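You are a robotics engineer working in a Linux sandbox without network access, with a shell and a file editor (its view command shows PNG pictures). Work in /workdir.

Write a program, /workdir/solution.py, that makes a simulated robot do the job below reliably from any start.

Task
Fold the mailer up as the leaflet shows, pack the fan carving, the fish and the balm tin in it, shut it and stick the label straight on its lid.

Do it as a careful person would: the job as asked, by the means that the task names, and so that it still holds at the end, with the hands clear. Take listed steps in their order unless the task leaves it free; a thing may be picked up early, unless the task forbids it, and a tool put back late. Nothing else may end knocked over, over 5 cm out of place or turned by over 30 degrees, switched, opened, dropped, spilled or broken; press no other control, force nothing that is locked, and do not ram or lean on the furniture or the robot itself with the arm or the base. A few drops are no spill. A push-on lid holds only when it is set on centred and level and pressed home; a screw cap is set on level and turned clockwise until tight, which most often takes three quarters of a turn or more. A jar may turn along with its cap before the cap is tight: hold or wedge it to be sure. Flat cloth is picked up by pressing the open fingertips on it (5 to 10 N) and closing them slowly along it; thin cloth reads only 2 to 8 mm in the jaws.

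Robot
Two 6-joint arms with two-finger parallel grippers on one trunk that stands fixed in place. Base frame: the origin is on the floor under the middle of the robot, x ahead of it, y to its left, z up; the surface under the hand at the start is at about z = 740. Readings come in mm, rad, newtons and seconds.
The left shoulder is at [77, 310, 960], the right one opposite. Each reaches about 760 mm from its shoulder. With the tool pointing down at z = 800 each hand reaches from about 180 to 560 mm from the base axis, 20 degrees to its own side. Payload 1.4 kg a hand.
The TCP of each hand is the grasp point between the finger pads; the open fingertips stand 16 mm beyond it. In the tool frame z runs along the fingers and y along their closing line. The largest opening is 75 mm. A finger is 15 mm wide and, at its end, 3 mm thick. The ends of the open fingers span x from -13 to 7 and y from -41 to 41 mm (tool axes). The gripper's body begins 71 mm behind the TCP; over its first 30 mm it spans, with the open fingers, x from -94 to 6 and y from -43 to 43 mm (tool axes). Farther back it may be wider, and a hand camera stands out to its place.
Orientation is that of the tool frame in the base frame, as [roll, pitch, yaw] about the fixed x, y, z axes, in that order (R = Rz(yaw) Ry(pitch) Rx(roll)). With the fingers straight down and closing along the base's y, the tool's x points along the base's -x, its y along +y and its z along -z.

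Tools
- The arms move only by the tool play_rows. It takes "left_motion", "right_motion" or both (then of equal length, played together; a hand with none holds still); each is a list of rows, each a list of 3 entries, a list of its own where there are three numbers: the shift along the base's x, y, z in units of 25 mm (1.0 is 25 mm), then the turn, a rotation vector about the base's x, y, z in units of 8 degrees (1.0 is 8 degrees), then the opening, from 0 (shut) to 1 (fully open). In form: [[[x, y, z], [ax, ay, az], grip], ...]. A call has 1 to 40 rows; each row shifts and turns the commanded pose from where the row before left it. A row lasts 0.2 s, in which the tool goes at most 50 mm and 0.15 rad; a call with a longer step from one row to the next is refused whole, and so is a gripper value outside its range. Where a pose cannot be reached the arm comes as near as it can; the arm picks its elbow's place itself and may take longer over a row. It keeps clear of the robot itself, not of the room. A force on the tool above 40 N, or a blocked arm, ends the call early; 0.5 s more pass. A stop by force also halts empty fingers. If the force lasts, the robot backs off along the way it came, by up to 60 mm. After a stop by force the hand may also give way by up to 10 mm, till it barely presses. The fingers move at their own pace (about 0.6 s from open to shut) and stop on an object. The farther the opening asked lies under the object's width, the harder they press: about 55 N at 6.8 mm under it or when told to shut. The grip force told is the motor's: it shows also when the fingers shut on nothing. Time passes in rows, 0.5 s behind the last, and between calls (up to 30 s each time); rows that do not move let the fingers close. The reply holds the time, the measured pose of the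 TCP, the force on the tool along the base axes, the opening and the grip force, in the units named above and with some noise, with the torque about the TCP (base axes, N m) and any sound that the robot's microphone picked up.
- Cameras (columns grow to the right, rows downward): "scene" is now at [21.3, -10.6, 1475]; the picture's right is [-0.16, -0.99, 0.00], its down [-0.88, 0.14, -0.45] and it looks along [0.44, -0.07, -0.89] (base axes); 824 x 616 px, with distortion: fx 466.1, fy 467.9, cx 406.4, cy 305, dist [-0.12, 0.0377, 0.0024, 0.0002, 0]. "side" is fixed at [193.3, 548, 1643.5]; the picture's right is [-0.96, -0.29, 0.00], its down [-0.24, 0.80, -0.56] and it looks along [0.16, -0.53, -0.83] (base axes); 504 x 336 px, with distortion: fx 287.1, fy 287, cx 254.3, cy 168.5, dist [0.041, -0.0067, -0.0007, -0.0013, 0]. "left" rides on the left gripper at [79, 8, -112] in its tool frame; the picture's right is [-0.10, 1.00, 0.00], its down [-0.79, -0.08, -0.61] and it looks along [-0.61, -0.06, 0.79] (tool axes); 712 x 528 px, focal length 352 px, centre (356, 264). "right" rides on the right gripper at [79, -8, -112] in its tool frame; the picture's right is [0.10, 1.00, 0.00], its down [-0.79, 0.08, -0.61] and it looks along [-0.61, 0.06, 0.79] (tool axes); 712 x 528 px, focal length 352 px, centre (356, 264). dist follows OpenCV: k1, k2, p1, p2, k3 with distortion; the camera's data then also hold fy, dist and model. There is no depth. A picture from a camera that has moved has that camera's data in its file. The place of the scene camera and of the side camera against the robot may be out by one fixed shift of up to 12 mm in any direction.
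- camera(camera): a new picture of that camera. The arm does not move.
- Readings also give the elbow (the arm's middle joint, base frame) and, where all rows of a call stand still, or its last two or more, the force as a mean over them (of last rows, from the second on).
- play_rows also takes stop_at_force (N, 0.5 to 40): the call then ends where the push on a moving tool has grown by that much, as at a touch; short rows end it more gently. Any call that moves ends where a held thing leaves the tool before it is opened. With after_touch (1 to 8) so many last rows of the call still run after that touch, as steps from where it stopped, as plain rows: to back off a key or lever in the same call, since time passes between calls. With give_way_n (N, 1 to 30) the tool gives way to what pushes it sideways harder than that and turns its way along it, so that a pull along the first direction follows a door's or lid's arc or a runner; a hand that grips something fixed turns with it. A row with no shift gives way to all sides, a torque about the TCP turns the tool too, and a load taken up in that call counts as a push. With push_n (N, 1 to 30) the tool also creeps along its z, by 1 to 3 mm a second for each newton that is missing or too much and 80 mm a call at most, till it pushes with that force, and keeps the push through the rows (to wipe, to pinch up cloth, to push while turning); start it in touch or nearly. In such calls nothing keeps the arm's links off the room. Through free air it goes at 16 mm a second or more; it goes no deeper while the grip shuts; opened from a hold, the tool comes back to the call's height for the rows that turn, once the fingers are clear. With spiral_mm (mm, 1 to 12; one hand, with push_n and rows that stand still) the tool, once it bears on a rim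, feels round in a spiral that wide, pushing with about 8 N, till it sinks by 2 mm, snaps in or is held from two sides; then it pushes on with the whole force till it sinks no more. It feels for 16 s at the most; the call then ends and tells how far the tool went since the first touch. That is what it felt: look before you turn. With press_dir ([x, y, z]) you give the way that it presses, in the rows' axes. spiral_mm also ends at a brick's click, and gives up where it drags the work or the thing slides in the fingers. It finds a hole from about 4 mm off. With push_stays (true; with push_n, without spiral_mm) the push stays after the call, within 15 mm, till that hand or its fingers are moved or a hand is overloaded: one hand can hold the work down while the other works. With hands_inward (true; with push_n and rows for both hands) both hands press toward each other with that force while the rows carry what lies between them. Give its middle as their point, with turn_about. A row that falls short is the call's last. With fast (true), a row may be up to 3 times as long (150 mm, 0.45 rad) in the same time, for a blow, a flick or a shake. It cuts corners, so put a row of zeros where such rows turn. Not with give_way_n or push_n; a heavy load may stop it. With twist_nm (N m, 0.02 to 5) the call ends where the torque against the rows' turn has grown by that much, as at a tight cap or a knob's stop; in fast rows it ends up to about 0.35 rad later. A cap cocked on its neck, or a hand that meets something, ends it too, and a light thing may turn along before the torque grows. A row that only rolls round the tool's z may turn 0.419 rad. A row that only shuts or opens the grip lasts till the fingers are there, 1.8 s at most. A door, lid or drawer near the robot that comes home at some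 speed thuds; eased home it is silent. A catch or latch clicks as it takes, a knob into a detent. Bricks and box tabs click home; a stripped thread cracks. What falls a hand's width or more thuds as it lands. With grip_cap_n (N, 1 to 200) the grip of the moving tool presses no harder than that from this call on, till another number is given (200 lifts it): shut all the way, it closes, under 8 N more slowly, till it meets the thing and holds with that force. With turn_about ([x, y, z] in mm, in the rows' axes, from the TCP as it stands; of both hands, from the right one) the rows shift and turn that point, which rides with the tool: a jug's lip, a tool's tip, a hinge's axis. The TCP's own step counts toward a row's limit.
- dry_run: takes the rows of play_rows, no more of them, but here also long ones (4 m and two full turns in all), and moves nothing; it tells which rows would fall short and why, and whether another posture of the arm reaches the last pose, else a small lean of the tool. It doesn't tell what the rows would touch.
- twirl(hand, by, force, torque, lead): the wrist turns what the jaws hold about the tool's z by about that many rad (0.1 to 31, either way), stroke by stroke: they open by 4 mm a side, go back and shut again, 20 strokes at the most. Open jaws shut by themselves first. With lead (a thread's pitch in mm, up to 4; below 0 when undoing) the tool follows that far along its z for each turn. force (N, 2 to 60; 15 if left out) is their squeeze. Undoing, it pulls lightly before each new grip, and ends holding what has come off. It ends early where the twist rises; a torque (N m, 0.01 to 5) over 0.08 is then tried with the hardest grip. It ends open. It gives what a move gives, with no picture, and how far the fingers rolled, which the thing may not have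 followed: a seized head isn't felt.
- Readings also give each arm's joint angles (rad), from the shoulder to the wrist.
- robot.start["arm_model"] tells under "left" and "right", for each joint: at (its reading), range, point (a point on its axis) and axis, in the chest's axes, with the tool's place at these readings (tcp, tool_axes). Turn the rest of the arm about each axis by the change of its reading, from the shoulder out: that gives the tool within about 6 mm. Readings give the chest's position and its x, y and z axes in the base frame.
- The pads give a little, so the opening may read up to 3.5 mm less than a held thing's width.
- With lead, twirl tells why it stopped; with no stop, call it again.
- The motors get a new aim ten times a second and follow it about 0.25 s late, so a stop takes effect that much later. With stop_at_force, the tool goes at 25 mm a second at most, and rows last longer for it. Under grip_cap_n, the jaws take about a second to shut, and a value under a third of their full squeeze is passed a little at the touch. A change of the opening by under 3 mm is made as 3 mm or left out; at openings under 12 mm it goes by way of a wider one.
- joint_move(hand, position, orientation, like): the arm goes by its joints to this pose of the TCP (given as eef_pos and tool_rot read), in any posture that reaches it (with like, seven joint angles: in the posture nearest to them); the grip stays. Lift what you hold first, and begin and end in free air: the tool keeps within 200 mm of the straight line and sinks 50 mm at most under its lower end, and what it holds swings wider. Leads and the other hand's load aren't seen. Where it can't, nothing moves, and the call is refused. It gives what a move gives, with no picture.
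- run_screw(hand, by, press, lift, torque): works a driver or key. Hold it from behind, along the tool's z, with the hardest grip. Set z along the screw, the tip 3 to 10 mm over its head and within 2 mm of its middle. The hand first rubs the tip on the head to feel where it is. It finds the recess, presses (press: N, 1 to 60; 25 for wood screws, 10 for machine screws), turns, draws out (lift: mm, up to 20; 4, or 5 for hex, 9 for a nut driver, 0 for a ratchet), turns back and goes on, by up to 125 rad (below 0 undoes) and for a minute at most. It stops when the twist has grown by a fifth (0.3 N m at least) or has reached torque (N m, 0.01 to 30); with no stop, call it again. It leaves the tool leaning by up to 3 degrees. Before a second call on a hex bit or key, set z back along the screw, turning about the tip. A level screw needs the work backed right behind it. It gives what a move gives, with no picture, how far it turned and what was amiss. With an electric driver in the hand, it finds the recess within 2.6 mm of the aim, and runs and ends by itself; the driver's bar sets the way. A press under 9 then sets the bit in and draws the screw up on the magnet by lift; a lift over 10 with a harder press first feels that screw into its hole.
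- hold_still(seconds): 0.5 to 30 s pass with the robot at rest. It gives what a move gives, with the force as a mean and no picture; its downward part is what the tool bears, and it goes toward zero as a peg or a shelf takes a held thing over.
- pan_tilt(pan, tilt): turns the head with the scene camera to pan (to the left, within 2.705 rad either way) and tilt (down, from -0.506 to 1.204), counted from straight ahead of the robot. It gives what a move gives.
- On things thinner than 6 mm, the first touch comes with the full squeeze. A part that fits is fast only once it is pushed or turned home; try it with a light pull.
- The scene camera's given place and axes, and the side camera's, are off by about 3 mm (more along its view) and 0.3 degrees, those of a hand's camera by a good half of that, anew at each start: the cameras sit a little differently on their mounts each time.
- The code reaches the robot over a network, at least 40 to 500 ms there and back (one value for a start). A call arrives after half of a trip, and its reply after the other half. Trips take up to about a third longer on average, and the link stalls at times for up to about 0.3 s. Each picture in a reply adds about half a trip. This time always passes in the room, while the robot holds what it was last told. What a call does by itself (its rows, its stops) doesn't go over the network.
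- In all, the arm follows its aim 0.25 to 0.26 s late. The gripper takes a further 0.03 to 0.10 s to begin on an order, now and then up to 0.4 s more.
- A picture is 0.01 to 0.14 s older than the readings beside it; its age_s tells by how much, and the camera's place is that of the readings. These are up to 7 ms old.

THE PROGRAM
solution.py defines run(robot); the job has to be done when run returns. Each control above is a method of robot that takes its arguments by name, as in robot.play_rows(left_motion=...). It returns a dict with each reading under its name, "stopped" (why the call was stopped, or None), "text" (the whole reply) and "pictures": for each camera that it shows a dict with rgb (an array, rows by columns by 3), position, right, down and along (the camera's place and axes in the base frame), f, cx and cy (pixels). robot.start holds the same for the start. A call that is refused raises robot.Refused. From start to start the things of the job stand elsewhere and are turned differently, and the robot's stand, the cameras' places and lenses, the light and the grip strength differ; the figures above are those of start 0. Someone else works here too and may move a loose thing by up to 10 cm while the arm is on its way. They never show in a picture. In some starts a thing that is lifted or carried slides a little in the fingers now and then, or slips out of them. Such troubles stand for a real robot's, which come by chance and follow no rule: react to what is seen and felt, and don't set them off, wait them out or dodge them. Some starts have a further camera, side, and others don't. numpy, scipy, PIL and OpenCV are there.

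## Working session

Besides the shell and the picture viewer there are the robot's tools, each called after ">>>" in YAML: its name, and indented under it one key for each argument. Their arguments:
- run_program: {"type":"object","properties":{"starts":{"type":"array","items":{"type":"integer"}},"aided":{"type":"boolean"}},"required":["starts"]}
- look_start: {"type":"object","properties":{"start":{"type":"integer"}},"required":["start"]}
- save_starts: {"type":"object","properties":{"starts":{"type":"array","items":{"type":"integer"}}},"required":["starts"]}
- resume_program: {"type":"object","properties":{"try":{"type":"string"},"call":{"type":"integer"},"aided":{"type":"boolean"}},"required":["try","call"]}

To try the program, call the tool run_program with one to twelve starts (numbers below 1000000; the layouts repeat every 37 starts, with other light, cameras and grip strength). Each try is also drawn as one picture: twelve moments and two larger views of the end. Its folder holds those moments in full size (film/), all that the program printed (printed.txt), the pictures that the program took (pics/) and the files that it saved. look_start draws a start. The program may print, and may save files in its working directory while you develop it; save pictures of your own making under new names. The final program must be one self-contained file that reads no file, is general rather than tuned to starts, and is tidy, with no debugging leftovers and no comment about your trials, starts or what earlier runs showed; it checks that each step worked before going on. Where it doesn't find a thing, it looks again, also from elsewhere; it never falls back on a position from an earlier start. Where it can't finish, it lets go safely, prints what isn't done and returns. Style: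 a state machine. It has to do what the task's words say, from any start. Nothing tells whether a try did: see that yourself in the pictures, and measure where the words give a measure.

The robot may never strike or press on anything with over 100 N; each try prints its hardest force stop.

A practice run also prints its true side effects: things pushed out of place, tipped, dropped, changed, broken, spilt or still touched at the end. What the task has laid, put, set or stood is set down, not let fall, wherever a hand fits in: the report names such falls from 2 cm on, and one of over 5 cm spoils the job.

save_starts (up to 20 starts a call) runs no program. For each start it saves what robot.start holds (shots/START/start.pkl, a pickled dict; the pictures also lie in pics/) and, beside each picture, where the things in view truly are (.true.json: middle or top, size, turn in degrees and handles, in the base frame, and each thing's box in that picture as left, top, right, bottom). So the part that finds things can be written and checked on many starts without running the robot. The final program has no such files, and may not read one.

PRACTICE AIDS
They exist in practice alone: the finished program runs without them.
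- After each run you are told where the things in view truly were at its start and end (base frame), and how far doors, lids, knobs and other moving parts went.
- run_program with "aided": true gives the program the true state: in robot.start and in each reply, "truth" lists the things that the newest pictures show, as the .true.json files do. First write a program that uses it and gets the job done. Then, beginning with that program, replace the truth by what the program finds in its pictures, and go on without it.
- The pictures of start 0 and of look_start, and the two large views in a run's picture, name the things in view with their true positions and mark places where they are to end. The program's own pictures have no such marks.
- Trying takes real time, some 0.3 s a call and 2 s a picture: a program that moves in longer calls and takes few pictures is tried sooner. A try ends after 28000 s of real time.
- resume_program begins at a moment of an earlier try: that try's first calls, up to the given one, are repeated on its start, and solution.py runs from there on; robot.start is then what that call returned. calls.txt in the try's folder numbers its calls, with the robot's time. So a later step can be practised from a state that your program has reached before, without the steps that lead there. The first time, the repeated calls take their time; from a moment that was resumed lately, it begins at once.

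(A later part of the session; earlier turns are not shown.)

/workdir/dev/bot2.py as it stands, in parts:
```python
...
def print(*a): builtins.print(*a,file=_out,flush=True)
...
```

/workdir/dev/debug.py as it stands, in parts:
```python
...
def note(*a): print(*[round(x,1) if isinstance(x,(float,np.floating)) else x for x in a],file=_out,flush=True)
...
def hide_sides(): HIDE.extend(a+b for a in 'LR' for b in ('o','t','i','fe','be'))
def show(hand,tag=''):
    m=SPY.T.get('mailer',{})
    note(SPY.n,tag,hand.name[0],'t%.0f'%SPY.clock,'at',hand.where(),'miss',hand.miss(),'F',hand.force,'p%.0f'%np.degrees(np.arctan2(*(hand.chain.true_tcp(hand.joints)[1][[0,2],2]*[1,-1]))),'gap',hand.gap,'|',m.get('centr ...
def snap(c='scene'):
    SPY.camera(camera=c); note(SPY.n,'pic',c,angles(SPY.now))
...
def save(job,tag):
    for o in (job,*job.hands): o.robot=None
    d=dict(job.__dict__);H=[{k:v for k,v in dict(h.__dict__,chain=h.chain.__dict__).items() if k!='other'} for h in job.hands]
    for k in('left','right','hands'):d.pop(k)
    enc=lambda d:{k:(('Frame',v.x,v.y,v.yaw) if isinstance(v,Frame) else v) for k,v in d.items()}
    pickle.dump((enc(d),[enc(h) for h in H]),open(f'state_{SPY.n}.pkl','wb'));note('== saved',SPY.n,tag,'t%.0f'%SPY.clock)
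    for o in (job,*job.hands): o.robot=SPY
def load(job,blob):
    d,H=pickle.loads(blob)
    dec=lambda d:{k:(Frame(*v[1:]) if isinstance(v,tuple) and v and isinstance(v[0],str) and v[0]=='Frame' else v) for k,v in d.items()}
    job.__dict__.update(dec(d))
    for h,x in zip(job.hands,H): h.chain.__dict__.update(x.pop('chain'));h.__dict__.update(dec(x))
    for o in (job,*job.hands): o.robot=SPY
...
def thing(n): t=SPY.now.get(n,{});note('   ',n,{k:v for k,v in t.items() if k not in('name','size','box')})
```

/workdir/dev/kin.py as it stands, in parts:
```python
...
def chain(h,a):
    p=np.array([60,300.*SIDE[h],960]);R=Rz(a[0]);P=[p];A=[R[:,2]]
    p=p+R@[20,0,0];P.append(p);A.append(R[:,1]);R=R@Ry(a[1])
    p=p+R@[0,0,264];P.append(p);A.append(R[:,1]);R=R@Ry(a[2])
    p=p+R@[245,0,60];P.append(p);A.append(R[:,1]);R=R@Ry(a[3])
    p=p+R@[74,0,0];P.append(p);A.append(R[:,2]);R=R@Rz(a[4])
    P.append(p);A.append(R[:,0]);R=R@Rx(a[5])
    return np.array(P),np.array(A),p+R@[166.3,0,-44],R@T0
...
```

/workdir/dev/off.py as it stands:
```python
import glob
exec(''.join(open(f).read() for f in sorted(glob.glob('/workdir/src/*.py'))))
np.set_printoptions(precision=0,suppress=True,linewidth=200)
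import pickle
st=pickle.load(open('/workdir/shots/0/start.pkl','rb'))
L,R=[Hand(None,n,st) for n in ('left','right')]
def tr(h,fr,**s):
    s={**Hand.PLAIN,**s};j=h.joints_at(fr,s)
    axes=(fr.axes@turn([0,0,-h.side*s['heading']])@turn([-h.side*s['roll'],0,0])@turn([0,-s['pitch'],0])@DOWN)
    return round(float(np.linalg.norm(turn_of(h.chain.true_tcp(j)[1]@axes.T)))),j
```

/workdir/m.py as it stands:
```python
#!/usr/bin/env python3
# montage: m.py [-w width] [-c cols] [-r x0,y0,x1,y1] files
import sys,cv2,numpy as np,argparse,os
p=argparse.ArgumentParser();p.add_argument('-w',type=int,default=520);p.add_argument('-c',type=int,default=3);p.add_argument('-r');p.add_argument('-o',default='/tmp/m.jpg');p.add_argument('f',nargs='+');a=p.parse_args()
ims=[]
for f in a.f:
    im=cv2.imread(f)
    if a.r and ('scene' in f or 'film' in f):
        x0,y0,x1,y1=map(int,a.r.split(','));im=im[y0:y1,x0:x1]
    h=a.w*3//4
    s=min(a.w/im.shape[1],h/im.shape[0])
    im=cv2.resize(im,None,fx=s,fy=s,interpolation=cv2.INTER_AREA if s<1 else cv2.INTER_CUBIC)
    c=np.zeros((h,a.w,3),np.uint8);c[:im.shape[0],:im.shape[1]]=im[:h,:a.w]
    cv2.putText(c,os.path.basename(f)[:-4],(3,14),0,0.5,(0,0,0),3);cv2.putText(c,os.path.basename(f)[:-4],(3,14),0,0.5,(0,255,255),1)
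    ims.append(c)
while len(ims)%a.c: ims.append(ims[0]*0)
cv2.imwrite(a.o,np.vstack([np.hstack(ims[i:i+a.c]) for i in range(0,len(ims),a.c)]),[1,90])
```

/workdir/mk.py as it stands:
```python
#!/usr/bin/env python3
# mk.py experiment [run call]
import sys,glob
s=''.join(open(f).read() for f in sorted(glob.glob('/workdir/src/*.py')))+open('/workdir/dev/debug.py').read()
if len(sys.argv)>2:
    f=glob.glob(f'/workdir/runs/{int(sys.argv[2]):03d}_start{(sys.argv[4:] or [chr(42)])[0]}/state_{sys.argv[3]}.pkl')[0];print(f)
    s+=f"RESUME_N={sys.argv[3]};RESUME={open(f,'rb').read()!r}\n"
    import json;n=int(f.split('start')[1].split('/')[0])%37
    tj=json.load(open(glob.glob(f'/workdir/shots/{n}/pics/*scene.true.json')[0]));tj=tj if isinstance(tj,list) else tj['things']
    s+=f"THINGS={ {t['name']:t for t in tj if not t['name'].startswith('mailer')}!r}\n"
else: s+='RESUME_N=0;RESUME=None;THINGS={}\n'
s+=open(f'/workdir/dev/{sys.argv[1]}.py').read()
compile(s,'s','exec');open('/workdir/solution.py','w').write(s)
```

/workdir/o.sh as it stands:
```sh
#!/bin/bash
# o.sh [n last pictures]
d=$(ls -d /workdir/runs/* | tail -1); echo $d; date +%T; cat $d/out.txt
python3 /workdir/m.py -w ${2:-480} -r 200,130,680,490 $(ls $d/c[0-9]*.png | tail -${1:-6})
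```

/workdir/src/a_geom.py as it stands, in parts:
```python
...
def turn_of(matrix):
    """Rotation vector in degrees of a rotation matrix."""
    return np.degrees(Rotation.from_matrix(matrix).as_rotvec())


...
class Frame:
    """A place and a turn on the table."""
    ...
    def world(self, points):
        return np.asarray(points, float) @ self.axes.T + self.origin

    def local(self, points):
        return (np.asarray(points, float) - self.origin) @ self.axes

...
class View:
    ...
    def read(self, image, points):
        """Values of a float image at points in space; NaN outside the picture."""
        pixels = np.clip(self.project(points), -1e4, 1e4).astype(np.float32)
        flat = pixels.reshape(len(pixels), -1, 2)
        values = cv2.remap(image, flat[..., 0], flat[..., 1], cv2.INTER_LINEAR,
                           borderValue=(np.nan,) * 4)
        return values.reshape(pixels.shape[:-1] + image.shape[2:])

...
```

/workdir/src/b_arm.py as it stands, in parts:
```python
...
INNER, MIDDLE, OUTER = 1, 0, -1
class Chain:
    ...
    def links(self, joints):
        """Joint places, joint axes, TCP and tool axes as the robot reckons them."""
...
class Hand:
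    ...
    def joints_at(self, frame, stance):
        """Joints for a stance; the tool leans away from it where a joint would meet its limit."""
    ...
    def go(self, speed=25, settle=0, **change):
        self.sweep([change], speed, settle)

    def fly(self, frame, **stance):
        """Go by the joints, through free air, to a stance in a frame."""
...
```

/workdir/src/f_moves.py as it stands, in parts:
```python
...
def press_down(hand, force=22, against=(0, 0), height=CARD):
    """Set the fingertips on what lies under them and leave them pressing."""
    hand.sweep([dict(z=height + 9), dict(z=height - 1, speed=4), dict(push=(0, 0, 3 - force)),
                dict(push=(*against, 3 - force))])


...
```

View /tmp/m.jpg

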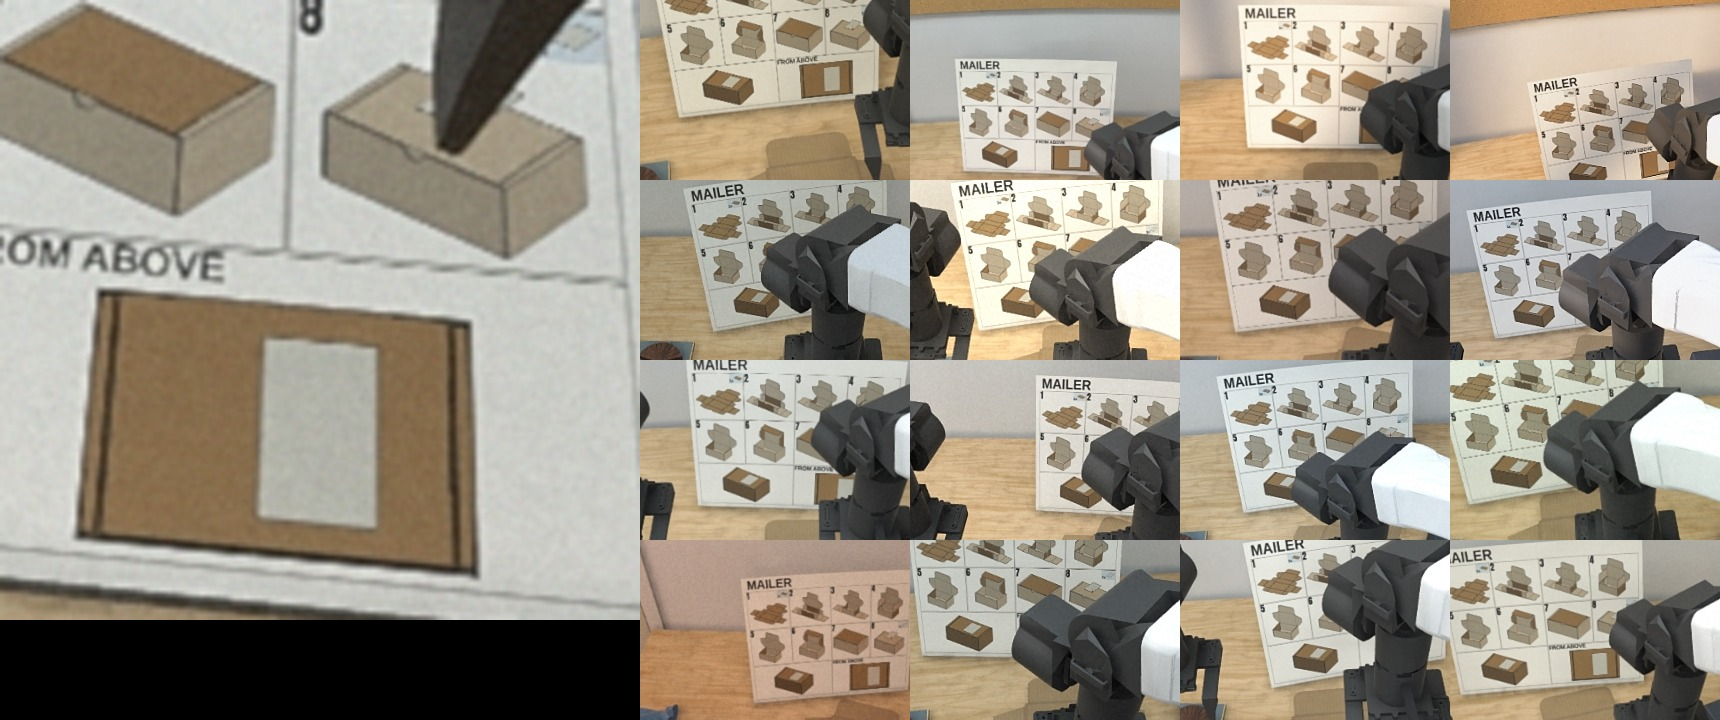

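>>> resume_program:
  try: "064_start28"
  call: 528
  aided: true

```text
start 28: the program ran to its end; ended at 583 s after 20 calls; force stops 0; side effects: parcel label is still touched; picture: runs/065_start28/film.png
truly, at the start (base frame, mm): mailer middle [341.0, -122.0, 741.0], turned -86.0 degrees; fan carving middle [563.0, 209.0, 757.0], turned -92.0 degrees; mailer inside top [345.0, -122.0, 743.0], turned -86.0 degrees; fish middle [483.0, 213.0, 757.0], turned -92.0 degrees; balm tin middle [403.0, 215.0, 757.0], turned -92.0 degrees; label middle [462.0, -435.0, 815.0], turned -90.0 degrees; mailer front wall middle [243.0, -130.0, 741.0], turned to 0.0 degrees (shut 90.0, open 0.0); mailer back wall middle [439.0, -115.0, 741.0], turned to -0.0 degrees (shut 90.0, open 0.0); mailer right outer wall middle [351.0, -257.0, 741.0], turned to 0.0 degrees (shut 90.0, open 0.0); mailer left outer wall middle [331.0, 12.0, 741.0], turned to 0.0 degrees (shut 90.0, open 0.0); yellow duster middle [308.0, 366.0, 758.0], its own corners [[218.0, 404.0, 741.0], [199.0, 359.0, 741.0], [398.0, 365.0, 741.0], [348.0, 435.0, 743.0]], 31% lying open; mailer right front ear middle [253.0, -252.0, 741.0], turned to -0.0 degrees (shut 90.0, open 0.0); mailer left front ear middle [235.0, -7.0, 741.0], turned to -0.0 degrees (shut 90.0, open 0.0); mailer right back ear middle [446.0, -238.0, 741.0], turned to 0.0 degrees (shut 90.0, open 0.0); mailer left back ear middle [428.0, 7.0, 741.0], turned to 0.0 degrees (shut 90.0, open 0.0); mailer right wall top middle [354.0, -297.0, 741.0], turned to 0.0 degrees (shut 90.0, open 0.0)
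truly, at the end (base frame, mm): fan carving middle [563.0, 209.0, 757.0], turned -92.0 degrees; fish middle [483.0, 213.0, 757.0], turned -92.0 degrees; balm tin middle [403.0, 215.0, 757.0], turned -92.0 degrees; label middle [464.0, -434.0, 887.0], turned -90.0 degrees; label feeder middle [500.0, -435.0, 777.0], turned -90.0 degrees; yellow duster middle [308.0, 366.0, 758.0], its own corners [[218.0, 404.0, 741.0], [199.0, 359.0, 741.0], [398.0, 365.0, 741.0], [348.0, 435.0, 743.0]], 31% lying open; blue duster middle [534.0, 374.0, 755.0], its own corners [[510.0, 367.0, 746.0], [465.0, 342.0, 741.0], [644.0, 345.0, 741.0], [640.0, 470.0, 741.0]], 35% lying open; green t-shirt middle [658.0, -610.0, 784.0], its own corners (two of the hem, then the upper outer ends) [[650.0, -516.0, 743.0], [677.0, -620.0, 742.0], [529.0, -529.0, 752.0], [717.0, -541.0, 741.0]], the middle of its top edge [626.0, -720.0, 744.0], 12% lying open; mailer right wall top middle [353.0, -129.0, 815.0], turned to 79.4 degrees (shut 90.0, open 0.0); mailer right outer wall middle [353.0, -133.0, 778.0], turned to 89.7 degrees (shut 90.0, open 0.0); mailer right inner wall middle [353.0, -126.0, 780.0], turned to 99.9 degrees (shut 90.0, open 0.0); order board middle [483.0, 212.0, 744.0], turned -92.0 degrees; mailer left wall top middle [353.0, 61.0, 815.0], turned to 83.3 degrees (shut 90.0, open 0.0); mailer lid middle [353.0, -34.0, 812.0], turned to 91.2 degrees (shut 90.0, open 0.0); mailer back wall middle [414.0, -34.0, 778.0], turned to 91.0 degrees (shut 90.0, open 0.0); mailer left outer wall middle [353.0, 64.0, 778.0], turned to 89.7 degrees (shut 90.0, open 0.0)
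truly, parts that move: mailer front wall turns from 90 (shut) to 0 (open) degrees: 0 at the start, 0 to 89.3 on the way, 89.3 at the end; mailer back wall turns from 90 (shut) to 0 (open) degrees: -0 at the start, -0 to 91 on the way, 91 at the end; mailer right outer wall turns from 90 (shut) to 0 (open) degrees: 0 at the start, 0 to 89.7 on the way, 89.7 at the end; mailer left outer wall turns from 90 (shut) to 0 (open) degrees: 0 at the start, 0 to 89.7 on the way, 89.7 at the end; mailer right front ear turns from 90 (shut) to 0 (open) degrees: -0 at the start, -0 to -0 on the way, -0 at the end; mailer left front ear turns from 90 (shut) to 0 (open) degrees: -0 at the start, -0 to -0 on the way, -0 at the end; mailer right back ear turns from 90 (shut) to 0 (open) degrees: 0 at the start, 0 to 0 on the way, 0 at the end; mailer left back ear turns from 90 (shut) to 0 (open) degrees: 0 at the start, 0 to 0 on the way, 0 at the end
```

```bash
cd /workdir; ./o.sh 6 500
```

```text
/workdir/runs/065_start28
13:32:12
  NEAR 532 right label -0 step 3/4 finger
532  r t574 at [-33.   -1.   76.8] miss [ 1.  -1.   0.8] F [-2.6 -0.3  3.2] p62 gap 15.5 | None None None B=91 F=89 L=91
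533 pic right B=91 F=89 L=91
  NEAR 535 right label -2 step 0/1 finger
535  r t575 at [-28.3   1.1  86.3] miss [ 5.7  1.1 10.3] F [-4.7  1.2  5.6] p64 gap 0.4 | None None None B=91 L=91
536 pic right B=91 L=91
    label {'centre': [467.0, -436.0, 822.0], 'yaw': -90.0, 'tilt': 0, 'foot_top_z': [815.0, 828.0]}
== saved 536 pinched t575
  NEAR 538 right label 3 step 0/3 finger
538  r t577 at [-32.9  -1.3  90.5] miss [ 0.1 -1.3  0.5] F [ 1.7 -0.8 -5. ] p62 gap 0.4 | None None None B=91 F=89 L=91
539 pic right B=91 F=89 L=91
    label {'centre': [462.0, -434.0, 824.0], 'yaw': -90.0, 'tilt': 5, 'foot_top_z': [815.0, 833.0]}
541  r t579 at [-27.   -0.5 110.7] miss [ 1.  -0.5  0.7] F [-0.4 -0.2 -4.6] p62 gap 0.4 | None None None B=91 L=91
542 pic right B=91 L=91
    label {'centre': [465.0, -435.0, 834.0], 'yaw': -90.0, 'tilt': 24, 'foot_top_z': [815.0, 853.0]}
544  r t581 at [-22.6  -0.9 135.2] miss [ 1.4 -0.9  0.2] F [ 0.   0.  -3.1] p62 gap 0.4 | None None None B=91 L=91
545 pic right B=91 L=91
    label {'centre': [465.0, -434.0, 852.0], 'yaw': -90.0, 'tilt': 37, 'foot_top_z': [826.0, 878.0]}
547  r t583 at [-23.7  -0.7 170.7] miss [ 0.3 -0.7  0.7] F [ 0.2 -0.3 -3.9] p62 gap 0.4 | None None None B=91 L=91
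548 pic right B=91 L=91
    label {'centre': [464.0, -434.0, 888.0], 'yaw': -90.0, 'tilt': 35, 'foot_top_z': [863.0, 913.0]}
== saved 548 x t583
```

View /tmp/m.jpg

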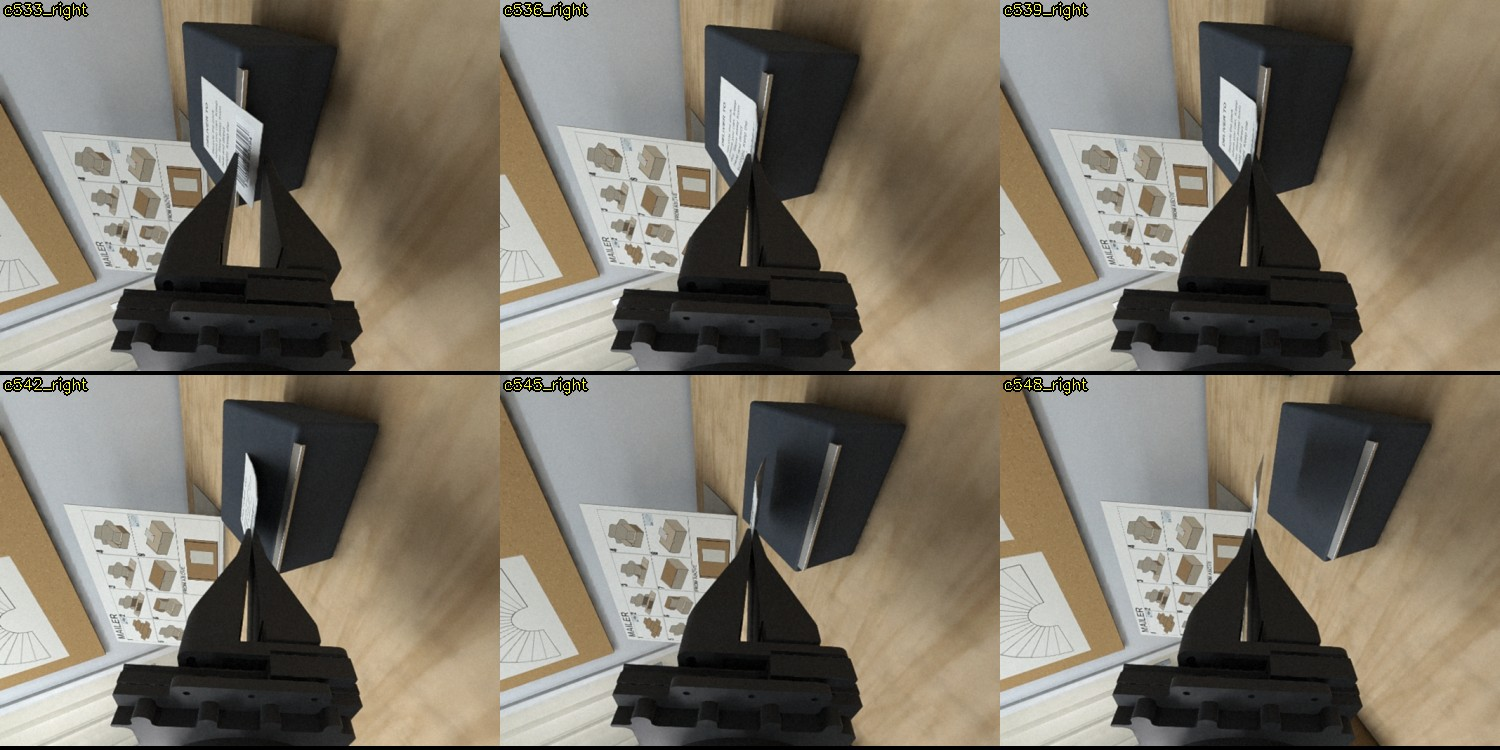

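```bash
cd /workdir; python3 - <<'E'
exec(open('/workdir/dev/off.py').read())
import json
for i in range(37):
    T=json.load(open(f'/workdir/shots/{i}/truth.json'));t=T['label'];f=Frame(*t['centre'][:2],t['yaw']+90)
    print(i,np.array(T['pose']),t['centre'][:2],t['yaw']+90,[tr(R,f,u=-50,w=0,z=80,heading=90,roll=-60,pitch=p)[0] for p in (0,20,35,45)],[(T[n]['centre'][:2],T[n]['yaw']+90) for n in ('fan carving','fish','balm tin') if n in T])
E
cat > dev/x7.py <<'E'
def probe(H,fr,**s):
    s={**H.PLAIN,**s};j=H.joints_at(fr,s);p,a=H.chain.links(j)[2:]
    t=SPY.dry_run(**{H.name+'_motion':[[list((p-H.command[0])/25),list(turn_of(a@H.command[1].T)/8),0]]})['text']
    return 'X' if 'short by' in t else '.'
def experiment(job):
    L,R=job.hands
    for y in (0,-60,-120,-180):
        for p in (0,35):
            note(y,p,[(r,''.join(probe(R,Frame(),u=x,w=-y,z=85,heading=90,roll=r,pitch=p) for x in (280,300,320,340,360,380))) for r in (-45,-60)])
E
./mk.py x7 65 548
```

```text
0 [ 294. -123.    1.] [463.0, -449.0] -3.0 [0, 3, 26, 51] [([550.0, 215.0], 0.0), ([470.0, 216.0], 0.0), ([390.0, 215.0], 0.0)]
1 [426. -71. -13.] [514.0, -388.0] -1.0 [0, 0, 4, 22] [([613.0, 255.0], -4.0), ([533.0, 262.0], -4.0), ([453.0, 266.0], -4.0)]
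2 [390. -20.   0.] [508.0, -334.0] -6.0 [0, 0, 0, 0] [([597.0, 307.0], -4.0), ([517.0, 313.0], -4.0), ([437.0, 318.0], -4.0)]
3 [ 340. -166.    1.] [462.0, -485.0] 0.0 [0, 15, 44, 52] [([553.0, 155.0], -3.0), ([473.0, 160.0], -3.0), ([393.0, 164.0], -3.0)]
4 [306. -20.  -3.] [463.0, -332.0] 2.0 [0, 0, 3, 22] [([553.0, 314.0], -1.0), ([473.0, 316.0], -1.0), ([393.0, 316.0], -1.0)]
5 [320. -18.   2.] [413.0, -333.0] 2.0 [3, 0, 14, 39] [([500.0, 315.0], 0.0), ([420.0, 316.0], 0.0), ([340.0, 315.0], 0.0)]
6 [355. -20. -11.] [463.0, -350.0] 3.0 [0, 0, 11, 33] [([554.0, 316.0], 1.0), ([474.0, 316.0], 1.0), ([394.0, 314.0], 1.0)]
7 [359. -23. -10.] [458.0, -317.0] 4.0 [0, 0, 4, 23] [([543.0, 319.0], 0.0), ([463.0, 321.0], 0.0), ([383.0, 320.0], 0.0)]
8 [290. -20.   0.] [409.0, -338.0] 1.0 [4, 0, 15, 40] [([503.0, 315.0], 0.0), ([423.0, 316.0], 0.0), ([343.0, 314.0], 0.0)]
9 [360. -19. -19.] [458.0, -336.0] -1.0 [0, 0, 0, 16] [([546.0, 307.0], -4.0), ([466.0, 313.0], -4.0), ([387.0, 318.0], -4.0)]
10 [351. -17. -22.] [460.0, -306.0] -5.0 [0, 0, 0, 0] [([574.0, 319.0], 0.0), ([494.0, 320.0], 0.0), ([414.0, 319.0], 0.0)]
11 [323. -17.   4.] [414.0, -325.0] -2.0 [1, 0, 1, 21] [([498.0, 306.0], -5.0), ([419.0, 314.0], -5.0), ([339.0, 320.0], -5.0)]
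12 [424. -69. -14.] [512.0, -383.0] -6.0 [0, 0, 0, 6] [([600.0, 265.0], 0.0), ([520.0, 266.0], 0.0), ([440.0, 265.0], 0.0)]
13 [376. -68.  -3.] [512.0, -362.0] -2.0 [0, 0, 0, 11] [([598.0, 264.0], -1.0), ([518.0, 266.0], -1.0), ([438.0, 266.0], -1.0)]
14 [281. -20.   5.] [411.0, -349.0] 4.0 [3, 1, 27, 53] [([524.0, 304.0], -4.0), ([445.0, 310.0], -4.0), ([365.0, 315.0], -4.0)]
15 [365. -67.   5.] [465.0, -369.0] 15.0 [0, 19, 50, 47] [([550.0, 265.0], 0.0), ([470.0, 266.0], 0.0), ([390.0, 265.0], 0.0)]
16 [290. -20.  -0.] [414.0, -314.0] 6.0 [3, 0, 17, 42] [([500.0, 315.0], 0.0), ([420.0, 316.0], 0.0), ([340.0, 315.0], 0.0)]
17 [350. -71.  34.] [509.0, -395.0] 5.0 [0, 0, 21, 44] [([609.0, 252.0], -5.0), ([529.0, 260.0], -5.0), ([449.0, 265.0], -5.0)]
18 [376. -73. -12.] [512.0, -385.0] 0.0 [0, 0, 6, 24] [([620.0, 252.0], -3.0), ([540.0, 257.0], -3.0), ([460.0, 260.0], -3.0)]
19 [247.  30.  21.] [411.0, -269.0] 13.0 [4, 0, 17, 42] [([523.0, 326.0], -13.0), ([446.0, 345.0], -13.0), ([367.0, 363.0], -13.0)]
20 [ 320. -172.    0.] [463.0, -490.0] -8.0 [0, 1, 23, 48] [([550.0, 165.0], 0.0), ([470.0, 166.0], 0.0), ([390.0, 165.0], 0.0)]
21 [262. -21. -24.] [410.0, -343.0] -3.0 [2, 0, 6, 28] [([500.0, 315.0], 0.0), ([420.0, 316.0], 0.0), ([340.0, 315.0], 0.0)]
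22 [362.  27.  -6.] [513.0, -291.0] -7.0 [0, 0, 0, 0] [([614.0, 365.0], -1.0), ([534.0, 368.0], -1.0), ([454.0, 369.0], -1.0)]
23 [305. -23.  -3.] [410.0, -311.0] 1.0 [2, 0, 4, 25] [([521.0, 282.0], -10.0), ([442.0, 296.0], -10.0), ([363.0, 309.0], -10.0)]
24 [291. -20.  -0.] [412.0, -336.0] 2.0 [3, 0, 16, 41] [([500.0, 315.0], 0.0), ([420.0, 316.0], 0.0), ([340.0, 315.0], 0.0)]
25 [291. -23.   4.] [461.0, -345.0] 4.0 [0, 0, 12, 35] [([550.0, 315.0], 0.0), ([470.0, 316.0], 0.0), ([390.0, 315.0], 0.0)]
26 [ 409. -119.  -10.] [510.0, -450.0] 0.0 [0, 1, 23, 46] [([625.0, 217.0], 0.0), ([545.0, 218.0], 0.0), ([465.0, 216.0], 0.0)]
27 [354.  30.  -4.] [464.0, -274.0] 3.0 [0, 0, 0, 1] [([541.0, 354.0], -4.0), ([461.0, 360.0], -4.0), ([381.0, 364.0], -4.0)]
28 [ 341. -122.    4.] [462.0, -435.0] 0.0 [0, 5, 30, 56] [([563.0, 209.0], -2.0), ([483.0, 213.0], -2.0), ([403.0, 215.0], -2.0)]
29 [ 324. -167.   -1.] [462.0, -485.0] 0.0 [0, 15, 44, 52] [([550.0, 165.0], 0.0), ([470.0, 166.0], 0.0), ([390.0, 165.0], 0.0)]
30 [265. -17.  -1.] [412.0, -335.0] 0.0 [3, 0, 10, 34] [([500.0, 315.0], 0.0), ([420.0, 316.0], 0.0), ([340.0, 315.0], 0.0)]
31 [ 352. -120.  -10.] [510.0, -446.0] -5.0 [0, 0, 9, 29] [([600.0, 215.0], 0.0), ([520.0, 216.0], 0.0), ([440.0, 215.0], 0.0)]
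32 [345. -69.  14.] [463.0, -379.0] 0.0 [0, 0, 13, 35] [([537.0, 268.0], 1.0), ([457.0, 268.0], 1.0), ([377.0, 267.0], 1.0)]
33 [ 354. -117.   -8.] [463.0, -435.0] 12.0 [4, 30, 57, 40] [([550.0, 215.0], 0.0), ([470.0, 216.0], 0.0), ([390.0, 215.0], 0.0)]
34 [360. -72.  18.] [508.0, -385.0] -2.0 [0, 0, 2, 19] [([588.0, 267.0], 1.0), ([508.0, 266.0], 1.0), ([428.0, 264.0], 1.0)]
35 [357. -70.   5.] [462.0, -391.0] 2.0 [0, 0, 22, 47] [([550.0, 265.0], 0.0), ([470.0, 266.0], 0.0), ([390.0, 265.0], 0.0)]
36 [410. -69.  -0.] [510.0, -395.0] 0.0 [0, 0, 8, 28] [([613.0, 253.0], -4.0), ([533.0, 259.0], -4.0), ([453.0, 263.0], -4.0)]
/workdir/runs/065_start28/state_548.pkl
```

>>> resume_program:
  try: "065_start28"
  call: 548
  aided: true

```text
start 28: the program ran to its end; ended at 593 s after 96 calls; force stops 0; side effects: parcel label is still touched; picture: runs/066_start28/film.png
truly, at the start (base frame, mm): mailer middle [341.0, -122.0, 741.0], turned -86.0 degrees; fan carving middle [563.0, 209.0, 757.0], turned -92.0 degrees; mailer inside top [345.0, -122.0, 743.0], turned -86.0 degrees; fish middle [483.0, 213.0, 757.0], turned -92.0 degrees; balm tin middle [403.0, 215.0, 757.0], turned -92.0 degrees; label middle [462.0, -435.0, 815.0], turned -90.0 degrees; mailer front wall middle [243.0, -130.0, 741.0], turned to 0.0 degrees (shut 90.0, open 0.0); mailer back wall middle [439.0, -115.0, 741.0], turned to -0.0 degrees (shut 90.0, open 0.0); mailer right outer wall middle [351.0, -257.0, 741.0], turned to 0.0 degrees (shut 90.0, open 0.0); mailer left outer wall middle [331.0, 12.0, 741.0], turned to 0.0 degrees (shut 90.0, open 0.0); yellow duster middle [308.0, 366.0, 758.0], its own corners [[218.0, 404.0, 741.0], [199.0, 359.0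, 741.0], [398.0, 365.0, 741.0], [348.0, 435.0, 743.0]], 31% lying open; mailer right front ear middle [253.0, -252.0, 741.0], turned to -0.0 degrees (shut 90.0, open 0.0); mailer left front ear middle [235.0, -7.0, 741.0], turned to -0.0 degrees (shut 90.0, open 0.0); mailer right back ear middle [446.0, -238.0, 741.0], turned to 0.0 degrees (shut 90.0, open 0.0); mailer left back ear middle [428.0, 7.0, 741.0], turned to 0.0 degrees (shut 90.0, open 0.0); mailer right wall top middle [354.0, -297.0, 741.0], turned to 0.0 degrees (shut 90.0, open 0.0)
truly, at the end (base frame, mm): fan carving middle [563.0, 209.0, 757.0], turned -92.0 degrees; fish middle [483.0, 213.0, 757.0], turned -92.0 degrees; balm tin middle [403.0, 215.0, 757.0], turned -92.0 degrees; label middle [464.0, -434.0, 888.0], turned -90.0 degrees; label feeder middle [500.0, -435.0, 777.0], turned -90.0 degrees; yellow duster middle [308.0, 366.0, 758.0], its own corners [[218.0, 404.0, 741.0], [199.0, 359.0, 741.0], [398.0, 365.0, 741.0], [348.0, 435.0, 743.0]], 31% lying open; blue duster middle [534.0, 374.0, 755.0], its own corners [[510.0, 367.0, 746.0], [465.0, 342.0, 741.0], [644.0, 345.0, 741.0], [640.0, 470.0, 741.0]], 35% lying open; green t-shirt middle [658.0, -610.0, 784.0], its own corners (two of the hem, then the upper outer ends) [[650.0, -516.0, 743.0], [677.0, -620.0, 742.0], [529.0, -529.0, 752.0], [717.0, -541.0, 741.0]], the middle of its top edge [626.0, -720.0, 744.0], 12% lying open; mailer right wall top middle [353.0, -129.0, 815.0], turned to 79.4 degrees (shut 90.0, open 0.0); mailer right outer wall middle [353.0, -133.0, 778.0], turned to 89.7 degrees (shut 90.0, open 0.0); mailer right inner wall middle [353.0, -126.0, 780.0], turned to 99.9 degrees (shut 90.0, open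 0.0); order board middle [483.0, 212.0, 744.0], turned -92.0 degrees; mailer left wall top middle [353.0, 61.0, 815.0], turned to 83.3 degrees (shut 90.0, open 0.0); mailer lid middle [353.0, -34.0, 812.0], turned to 91.2 degrees (shut 90.0, open 0.0); mailer back wall middle [414.0, -34.0, 778.0], turned to 91.0 degrees (shut 90.0, open 0.0); mailer left outer wall middle [353.0, 64.0, 778.0], turned to 89.7 degrees (shut 90.0, open 0.0)
truly, parts that move: mailer front wall turns from 90 (shut) to 0 (open) degrees: 0 at the start, 0 to 89.3 on the way, 89.3 at the end; mailer back wall turns from 90 (shut) to 0 (open) degrees: -0 at the start, -0 to 91 on the way, 91 at the end; mailer right outer wall turns from 90 (shut) to 0 (open) degrees: 0 at the start, 0 to 89.7 on the way, 89.7 at the end; mailer left outer wall turns from 90 (shut) to 0 (open) degrees: 0 at the start, 0 to 89.7 on the way, 89.7 at the end; mailer right front ear turns from 90 (shut) to 0 (open) degrees: -0 at the start, -0 to -0 on the way, -0 at the end; mailer left front ear turns from 90 (shut) to 0 (open) degrees: -0 at the start, -0 to -0 on the way, -0 at the end; mailer right back ear turns from 90 (shut) to 0 (open) degrees: 0 at the start, 0 to 0 on the way, 0 at the end; mailer left back ear turns from 90 (shut) to 0 (open) degrees: 0 at the start, 0 to 0 on the way, 0 at the end
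```

```bash
cd /workdir; cat $(ls -d runs/* | tail -1)/out.txt
```

```text
0 0 [(-45, '......'), (-60, 'X.....')]
0 35 [(-45, '......'), (-60, 'XX....')]
-60 0 [(-45, '......'), (-60, 'X.....')]
-60 35 [(-45, '......'), (-60, 'XXXX..')]
-120 0 [(-45, '......'), (-60, 'XX....')]
-120 35 [(-45, 'XX....'), (-60, 'XXXX..')]
-180 0 [(-45, '......'), (-60, 'XXX...')]
-180 35 [(-45, 'XXX...'), (-60, 'X.....')]
```

```bash
cd /workdir; cat > dev/x7.py <<'E'
def experiment(job):
    L,R=job.hands;hide_sides()
    a,b=[Frame(*f) for f in job.dbg];b=Frame(*b.world(a.local([353,-34,741]))[:2],0.3)
    R.fly(b,u=-15,w=20,z=165,heading=90,roll=-60);show(R);thing('label');save(job,'over')
    for u,z in ((-15,127),(-24,110),(-29,95),(-31,84)):
        R.go(u=u,z=z,speed=6);show(R);thing('label')
    snap('right');save(job,'laid')
    R.go(finger=INNER,gap=20,settle=3);show(R);thing('label');snap('right')
    for u,z in ((-38,84),(-48,85),(-62,88),(-70,120)):
        R.go(u=u,z=z,roll=-50,speed=4);show(R);thing('label');snap('right')
    save(job,'x')
E
./mk.py x7 65 548
```

```text
/workdir/runs/065_start28/state_548.pkl
```

>>> resume_program:
  try: "065_start28"
  call: 548
  aided: true

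```text
start 28: the program ran to its end; ended at 605 s after 26 calls; force stops 0; side effects: parcel label is still touched; picture: runs/067_start28/film.png
truly, at the start (base frame, mm): mailer middle [341.0, -122.0, 741.0], turned -86.0 degrees; fan carving middle [563.0, 209.0, 757.0], turned -92.0 degrees; mailer inside top [345.0, -122.0, 743.0], turned -86.0 degrees; fish middle [483.0, 213.0, 757.0], turned -92.0 degrees; balm tin middle [403.0, 215.0, 757.0], turned -92.0 degrees; label middle [462.0, -435.0, 815.0], turned -90.0 degrees; mailer front wall middle [243.0, -130.0, 741.0], turned to 0.0 degrees (shut 90.0, open 0.0); mailer back wall middle [439.0, -115.0, 741.0], turned to -0.0 degrees (shut 90.0, open 0.0); mailer right outer wall middle [351.0, -257.0, 741.0], turned to 0.0 degrees (shut 90.0, open 0.0); mailer left outer wall middle [331.0, 12.0, 741.0], turned to 0.0 degrees (shut 90.0, open 0.0); yellow duster middle [308.0, 366.0, 758.0], its own corners [[218.0, 404.0, 741.0], [199.0, 359.0, 741.0], [398.0, 365.0, 741.0], [348.0, 435.0, 743.0]], 31% lying open; mailer right front ear middle [253.0, -252.0, 741.0], turned to -0.0 degrees (shut 90.0, open 0.0); mailer left front ear middle [235.0, -7.0, 741.0], turned to -0.0 degrees (shut 90.0, open 0.0); mailer right back ear middle [446.0, -238.0, 741.0], turned to 0.0 degrees (shut 90.0, open 0.0); mailer left back ear middle [428.0, 7.0, 741.0], turned to 0.0 degrees (shut 90.0, open 0.0); mailer right wall top middle [354.0, -297.0, 741.0], turned to 0.0 degrees (shut 90.0, open 0.0)
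truly, at the end (base frame, mm): mailer middle [294.0, -38.0, 741.0], turned -102.0 degrees; fan carving middle [563.0, 209.0, 757.0], turned -92.0 degrees; fish middle [483.0, 213.0, 757.0], turned -92.0 degrees; balm tin middle [403.0, 215.0, 757.0], turned -92.0 degrees; label middle [306.0, -60.0, 839.0], turned -101.0 degrees; mailer lid middle [294.0, -38.0, 812.0], turned to 91.1 degrees (shut 90.0, open 0.0); mailer right wall top middle [274.0, -132.0, 815.0], turned to 79.4 degrees (shut 90.0, open 0.0); mailer tuck flap middle [236.0, -26.0, 777.0], turned to 88.6 degrees (shut 90.0, open 0.0); mailer right lid wing middle [279.0, -118.0, 786.0], turned to 103.0 degrees (shut 90.0, open 0.0); mailer front wall middle [233.0, -26.0, 778.0], turned to 89.4 degrees (shut 90.0, open 0.0); mailer right inner wall middle [275.0, -128.0, 780.0], turned to 100.0 degrees (shut 90.0, open 0.0); mailer back wall middle [354.0, -51.0, 778.0], turned to 91.0 degrees (shut 90.0, open 0.0); mailer right front ear middle [241.0, -125.0, 777.0], turned to 89.6 degrees (shut 90.0, open 0.0); mailer right outer wall middle [274.0, -135.0, 778.0], turned to 89.7 degrees (shut 90.0, open 0.0); mailer left wall top middle [313.0, 55.0, 815.0], turned to 83.3 degrees (shut 90.0, open 0.0); mailer left lid wing middle [313.0, 45.0, 785.0], turned to 92.5 degrees (shut 90.0, open 0.0)
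truly, parts that move: mailer front wall turns from 90 (shut) to 0 (open) degrees: 0 at the start, 0 to 89.4 on the way, 89.4 at the end; mailer back wall turns from 90 (shut) to 0 (open) degrees: -0 at the start, -0 to 91 on the way, 91 at the end; mailer right outer wall turns from 90 (shut) to 0 (open) degrees: 0 at the start, 0 to 89.7 on the way, 89.7 at the end; mailer left outer wall turns from 90 (shut) to 0 (open) degrees: 0 at the start, 0 to 89.7 on the way, 89.7 at the end; mailer right front ear turns from 90 (shut) to 0 (open) degrees: -0 at the start, -0 to 89.6 on the way, 89.6 at the end; mailer left front ear turns from 90 (shut) to 0 (open) degrees: -0 at the start, -0 to -0 on the way, -0 at the end; mailer right back ear turns from 90 (shut) to 0 (open) degrees: 0 at the start, 0 to 0 on the way, 0 at the end; mailer left back ear turns from 90 (shut) to 0 (open) degrees: 0 at the start, 0 to 0 on the way, 0 at the end
```

```bash
cd /workdir; ./o.sh 6 500
```

```text
/workdir/runs/067_start28
13:37:09
550  r t588 at [-13.9  18.  163. ] miss [ 1.1 -2.  -2. ] F [ 0.7 -1.5 -0.1] p60 gap 0.4 | None None None B=91 F=89 Lw=92 L=91
    label {'centre': [365.0, -51.0, 879.0], 'yaw': -89.0, 'tilt': 37, 'foot_top_z': [853.0, 906.0]}
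== saved 550 over t588
552  r t591 at [-14.7  19.6 125.8] miss [ 0.3 -0.4 -1.2] F [-0.5 -0.5  2.7] p60 gap 0.4 | None None None B=91 F=89 Lw=92 L=91
    label {'centre': [364.0, -52.0, 842.0], 'yaw': -89.0, 'tilt': 38, 'foot_top_z': [816.0, 869.0]}
554  r t592 at [-23.6  19.1 107.9] miss [ 0.4 -0.9 -2.1] F [ 0.2 -0.5  2.9] p60 gap 0.4 | None None None B=91 F=89 Lw=92 L=91
    label {'centre': [361.0, -53.0, 833.0], 'yaw': -89.0, 'tilt': 22, 'foot_top_z': [816.0, 851.0]}
556  r t594 at [-29.1  19.5  93.2] miss [-0.1 -0.5 -1.8] F [-0.1 -0.7  2.5] p60 gap 0.4 | None None None B=91 F=89 Lw=92 L=91
    label {'centre': [357.0, -53.0, 826.0], 'yaw': -89.0, 'tilt': 7, 'foot_top_z': [815.0, 836.0]}
558  r t595 at [-29.6  19.3  85.8] miss [ 1.4 -0.7  1.8] F [-1.7 -2.4  4.8] p61 gap 0.4 | None None None B=91 F=89 Lw=92 L=91
    label {'centre': [356.0, -53.0, 821.0], 'yaw': -90.0, 'tilt': 3, 'foot_top_z': [813.0, 828.0]}
559 pic right B=91 F=89 Lw=92 L=91 Rw=103 T=88
== saved 559 laid t595
561  r t597 at [-30.4  18.4  83.6] miss [ 0.6 -1.6 -0.4] F [-0.1  3.9 -3. ] p60 gap 20.0 | [352.0, -33.0, 741.0] -91.0 0 B=91 F=89 Lw=92 L=91 Rw=103 T=88
    label {'centre': [355.0, -52.0, 819.0], 'yaw': -90.0, 'tilt': 2, 'foot_top_z': [813.0, 826.0]}
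562 pic right B=91 F=89 Lw=92 L=91 Rw=103 T=88
564  r t599 at [-37.1  18.8  83.7] miss [ 0.9 -1.2 -0.3] F [ 0.1  1.3 -4.8] p50 gap 20.0 | [348.0, -34.0, 741.0] -91.0 0 B=91 F=89 Lw=92 L=91 Rw=103 T=88
    label {'centre': [350.0, -53.0, 821.0], 'yaw': -91.0, 'tilt': 11, 'foot_top_z': [814.0, 828.0]}
565 pic right B=91 F=89 Lw=92 L=91 Rw=103 T=88
567  r t601 at [-47.   19.4  83.2] miss [ 1.  -0.6 -1.8] F [ 2.1  2.4 -2.4] p50 gap 20.0 | [339.0, -37.0, 741.0] -92.0 0 B=91 F=89 Lw=92 L=91 Rw=103 T=88
    label {'centre': [342.0, -56.0, 821.0], 'yaw': -92.0, 'tilt': 11, 'foot_top_z': [814.0, 828.0]}
568 pic right B=91 F=89 Lw=92 L=91 Rw=103 T=88
570  r t603 at [-61.6  20.2  85.9] miss [ 0.4  0.2 -2.1] F [ 1.7  1.2 -2.9] p50 gap 20.0 | [325.0, -39.0, 741.0] -95.0 0 B=91 F=89 Lw=92 L=91 Rw=103 T=88
    label {'centre': [327.0, -59.0, 822.0], 'yaw': -94.0, 'tilt': 13, 'foot_top_z': [814.0, 830.0]}
571 pic right B=91 F=89 Lw=92 L=91 Rw=103 T=88
573  r t605 at [-70.1  18.4 118.7] miss [-0.1 -1.6 -1.3] F [ 1.1  0.1 -3.2] p50 gap 20.0 | [294.0, -38.0, 741.0] -102.0 0 B=91 F=89 L=91 Rw=103 T=89
    label {'centre': [306.0, -60.0, 839.0], 'yaw': -101.0, 'tilt': 71, 'foot_top_z': [814.0, 863.0]}
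574 pic right B=91 F=89 L=91 Rw=103 T=89
== saved 574 x t605
```

View /tmp/m.jpg

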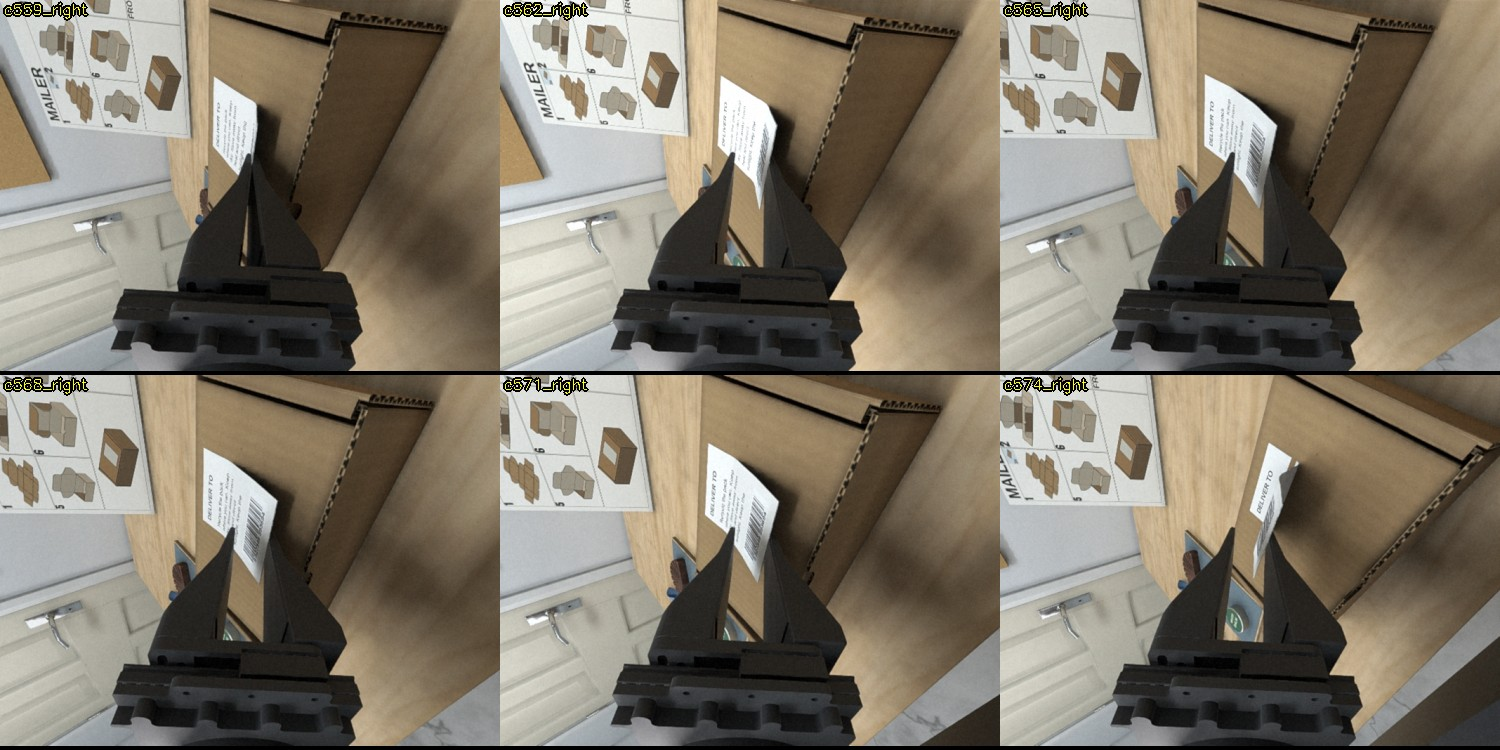

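```bash
cd /workdir; cat > dev/x7.py <<'E'
def experiment(job):
    L,R=job.hands;hide_sides();b=R.frame
    L.fly(b,u=20,w=60,z=150,heading=90,pitch=30,gap=8);L.go(w=-20,z=100);press_down(L,14,height=75.5);show(L);thing('label');save(job,'held')
    R.go(finger=INNER,gap=14,settle=3);show(R);thing('label');snap('right')
    for u,z in ((-38,84),(-46,84),(-54,85),(-64,86),(-75,88)):
        R.go(u=u,z=z,roll=-55,speed=3);show(R);thing('label');snap('right')
    save(job,'x')
E
./mk.py x7 67 559
```

```text
/workdir/runs/067_start28/state_559.pkl
```

>>> resume_program:
  try: "067_start28"
  call: 559
  aided: true

```text
start 28: the program ran to its end; ended at 613 s after 24 calls; force stops 0; side effects: parcel label is still touched; picture: runs/068_start28/film.png
truly, at the start (base frame, mm): mailer middle [341.0, -122.0, 741.0], turned -86.0 degrees; fan carving middle [563.0, 209.0, 757.0], turned -92.0 degrees; mailer inside top [345.0, -122.0, 743.0], turned -86.0 degrees; fish middle [483.0, 213.0, 757.0], turned -92.0 degrees; balm tin middle [403.0, 215.0, 757.0], turned -92.0 degrees; label middle [462.0, -435.0, 815.0], turned -90.0 degrees; mailer front wall middle [243.0, -130.0, 741.0], turned to 0.0 degrees (shut 90.0, open 0.0); mailer back wall middle [439.0, -115.0, 741.0], turned to -0.0 degrees (shut 90.0, open 0.0); mailer right outer wall middle [351.0, -257.0, 741.0], turned to 0.0 degrees (shut 90.0, open 0.0); mailer left outer wall middle [331.0, 12.0, 741.0], turned to 0.0 degrees (shut 90.0, open 0.0); yellow duster middle [308.0, 366.0, 758.0], its own corners [[218.0, 404.0, 741.0], [199.0, 359.0, 741.0], [398.0, 365.0, 741.0], [348.0, 435.0, 743.0]], 31% lying open; mailer right front ear middle [253.0, -252.0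, 741.0], turned to -0.0 degrees (shut 90.0, open 0.0); mailer left front ear middle [235.0, -7.0, 741.0], turned to -0.0 degrees (shut 90.0, open 0.0); mailer right back ear middle [446.0, -238.0, 741.0], turned to 0.0 degrees (shut 90.0, open 0.0); mailer left back ear middle [428.0, 7.0, 741.0], turned to 0.0 degrees (shut 90.0, open 0.0); mailer right wall top middle [354.0, -297.0, 741.0], turned to 0.0 degrees (shut 90.0, open 0.0)
truly, at the end (base frame, mm): mailer middle [352.0, -34.0, 741.0], turned -90.0 degrees; fan carving middle [563.0, 209.0, 757.0], turned -92.0 degrees; fish middle [483.0, 213.0, 757.0], turned -92.0 degrees; balm tin middle [403.0, 215.0, 757.0], turned -92.0 degrees; label middle [355.0, -53.0, 815.0], turned -90.0 degrees; mailer lid middle [353.0, -34.0, 812.0], turned to 91.5 degrees (shut 90.0, open 0.0); mailer front wall middle [290.0, -34.0, 778.0], turned to 89.4 degrees (shut 90.0, open 0.0); mailer tuck flap middle [294.0, -34.0, 777.0], turned to 88.1 degrees (shut 90.0, open 0.0); mailer back wall middle [413.0, -35.0, 778.0], turned to 90.7 degrees (shut 90.0, open 0.0); mailer right lid wing middle [353.0, -115.0, 785.0], turned to 103.0 degrees (shut 90.0, open 0.0); mailer right wall top middle [352.0, -130.0, 815.0], turned to 79.4 degrees (shut 90.0, open 0.0); mailer right inner wall middle [352.0, -126.0, 780.0], turned to 100.0 degrees (shut 90.0, open 0.0); mailer left wall top middle [353.0, 61.0, 815.0], turned to 83.3 degrees (shut 90.0, open 0.0); mailer left lid wing middle [355.0, 51.0, 785.0], turned to 92.5 degrees (shut 90.0, open 0.0); mailer right outer wall middle [352.0, -133.0, 778.0], turned to 89.7 degrees (shut 90.0, open 0.0); mailer right front ear middle [317.0, -129.0, 777.0], turned to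 89.6 degrees (shut 90.0, open 0.0)
truly, parts that move: mailer front wall turns from 90 (shut) to 0 (open) degrees: 0 at the start, 0 to 89.4 on the way, 89.4 at the end; mailer back wall turns from 90 (shut) to 0 (open) degrees: -0 at the start, -0 to 91 on the way, 90.7 at the end; mailer right outer wall turns from 90 (shut) to 0 (open) degrees: 0 at the start, 0 to 89.7 on the way, 89.7 at the end; mailer left outer wall turns from 90 (shut) to 0 (open) degrees: 0 at the start, 0 to 89.7 on the way, 89.7 at the end; mailer right front ear turns from 90 (shut) to 0 (open) degrees: -0 at the start, -0 to 89.6 on the way, 89.6 at the end; mailer left front ear turns from 90 (shut) to 0 (open) degrees: -0 at the start, -0 to -0 on the way, -0 at the end; mailer right back ear turns from 90 (shut) to 0 (open) degrees: 0 at the start, 0 to 0 on the way, 0 at the end; mailer left back ear turns from 90 (shut) to 0 (open) degrees: 0 at the start, 0 to 0 on the way, 0 at the end
```

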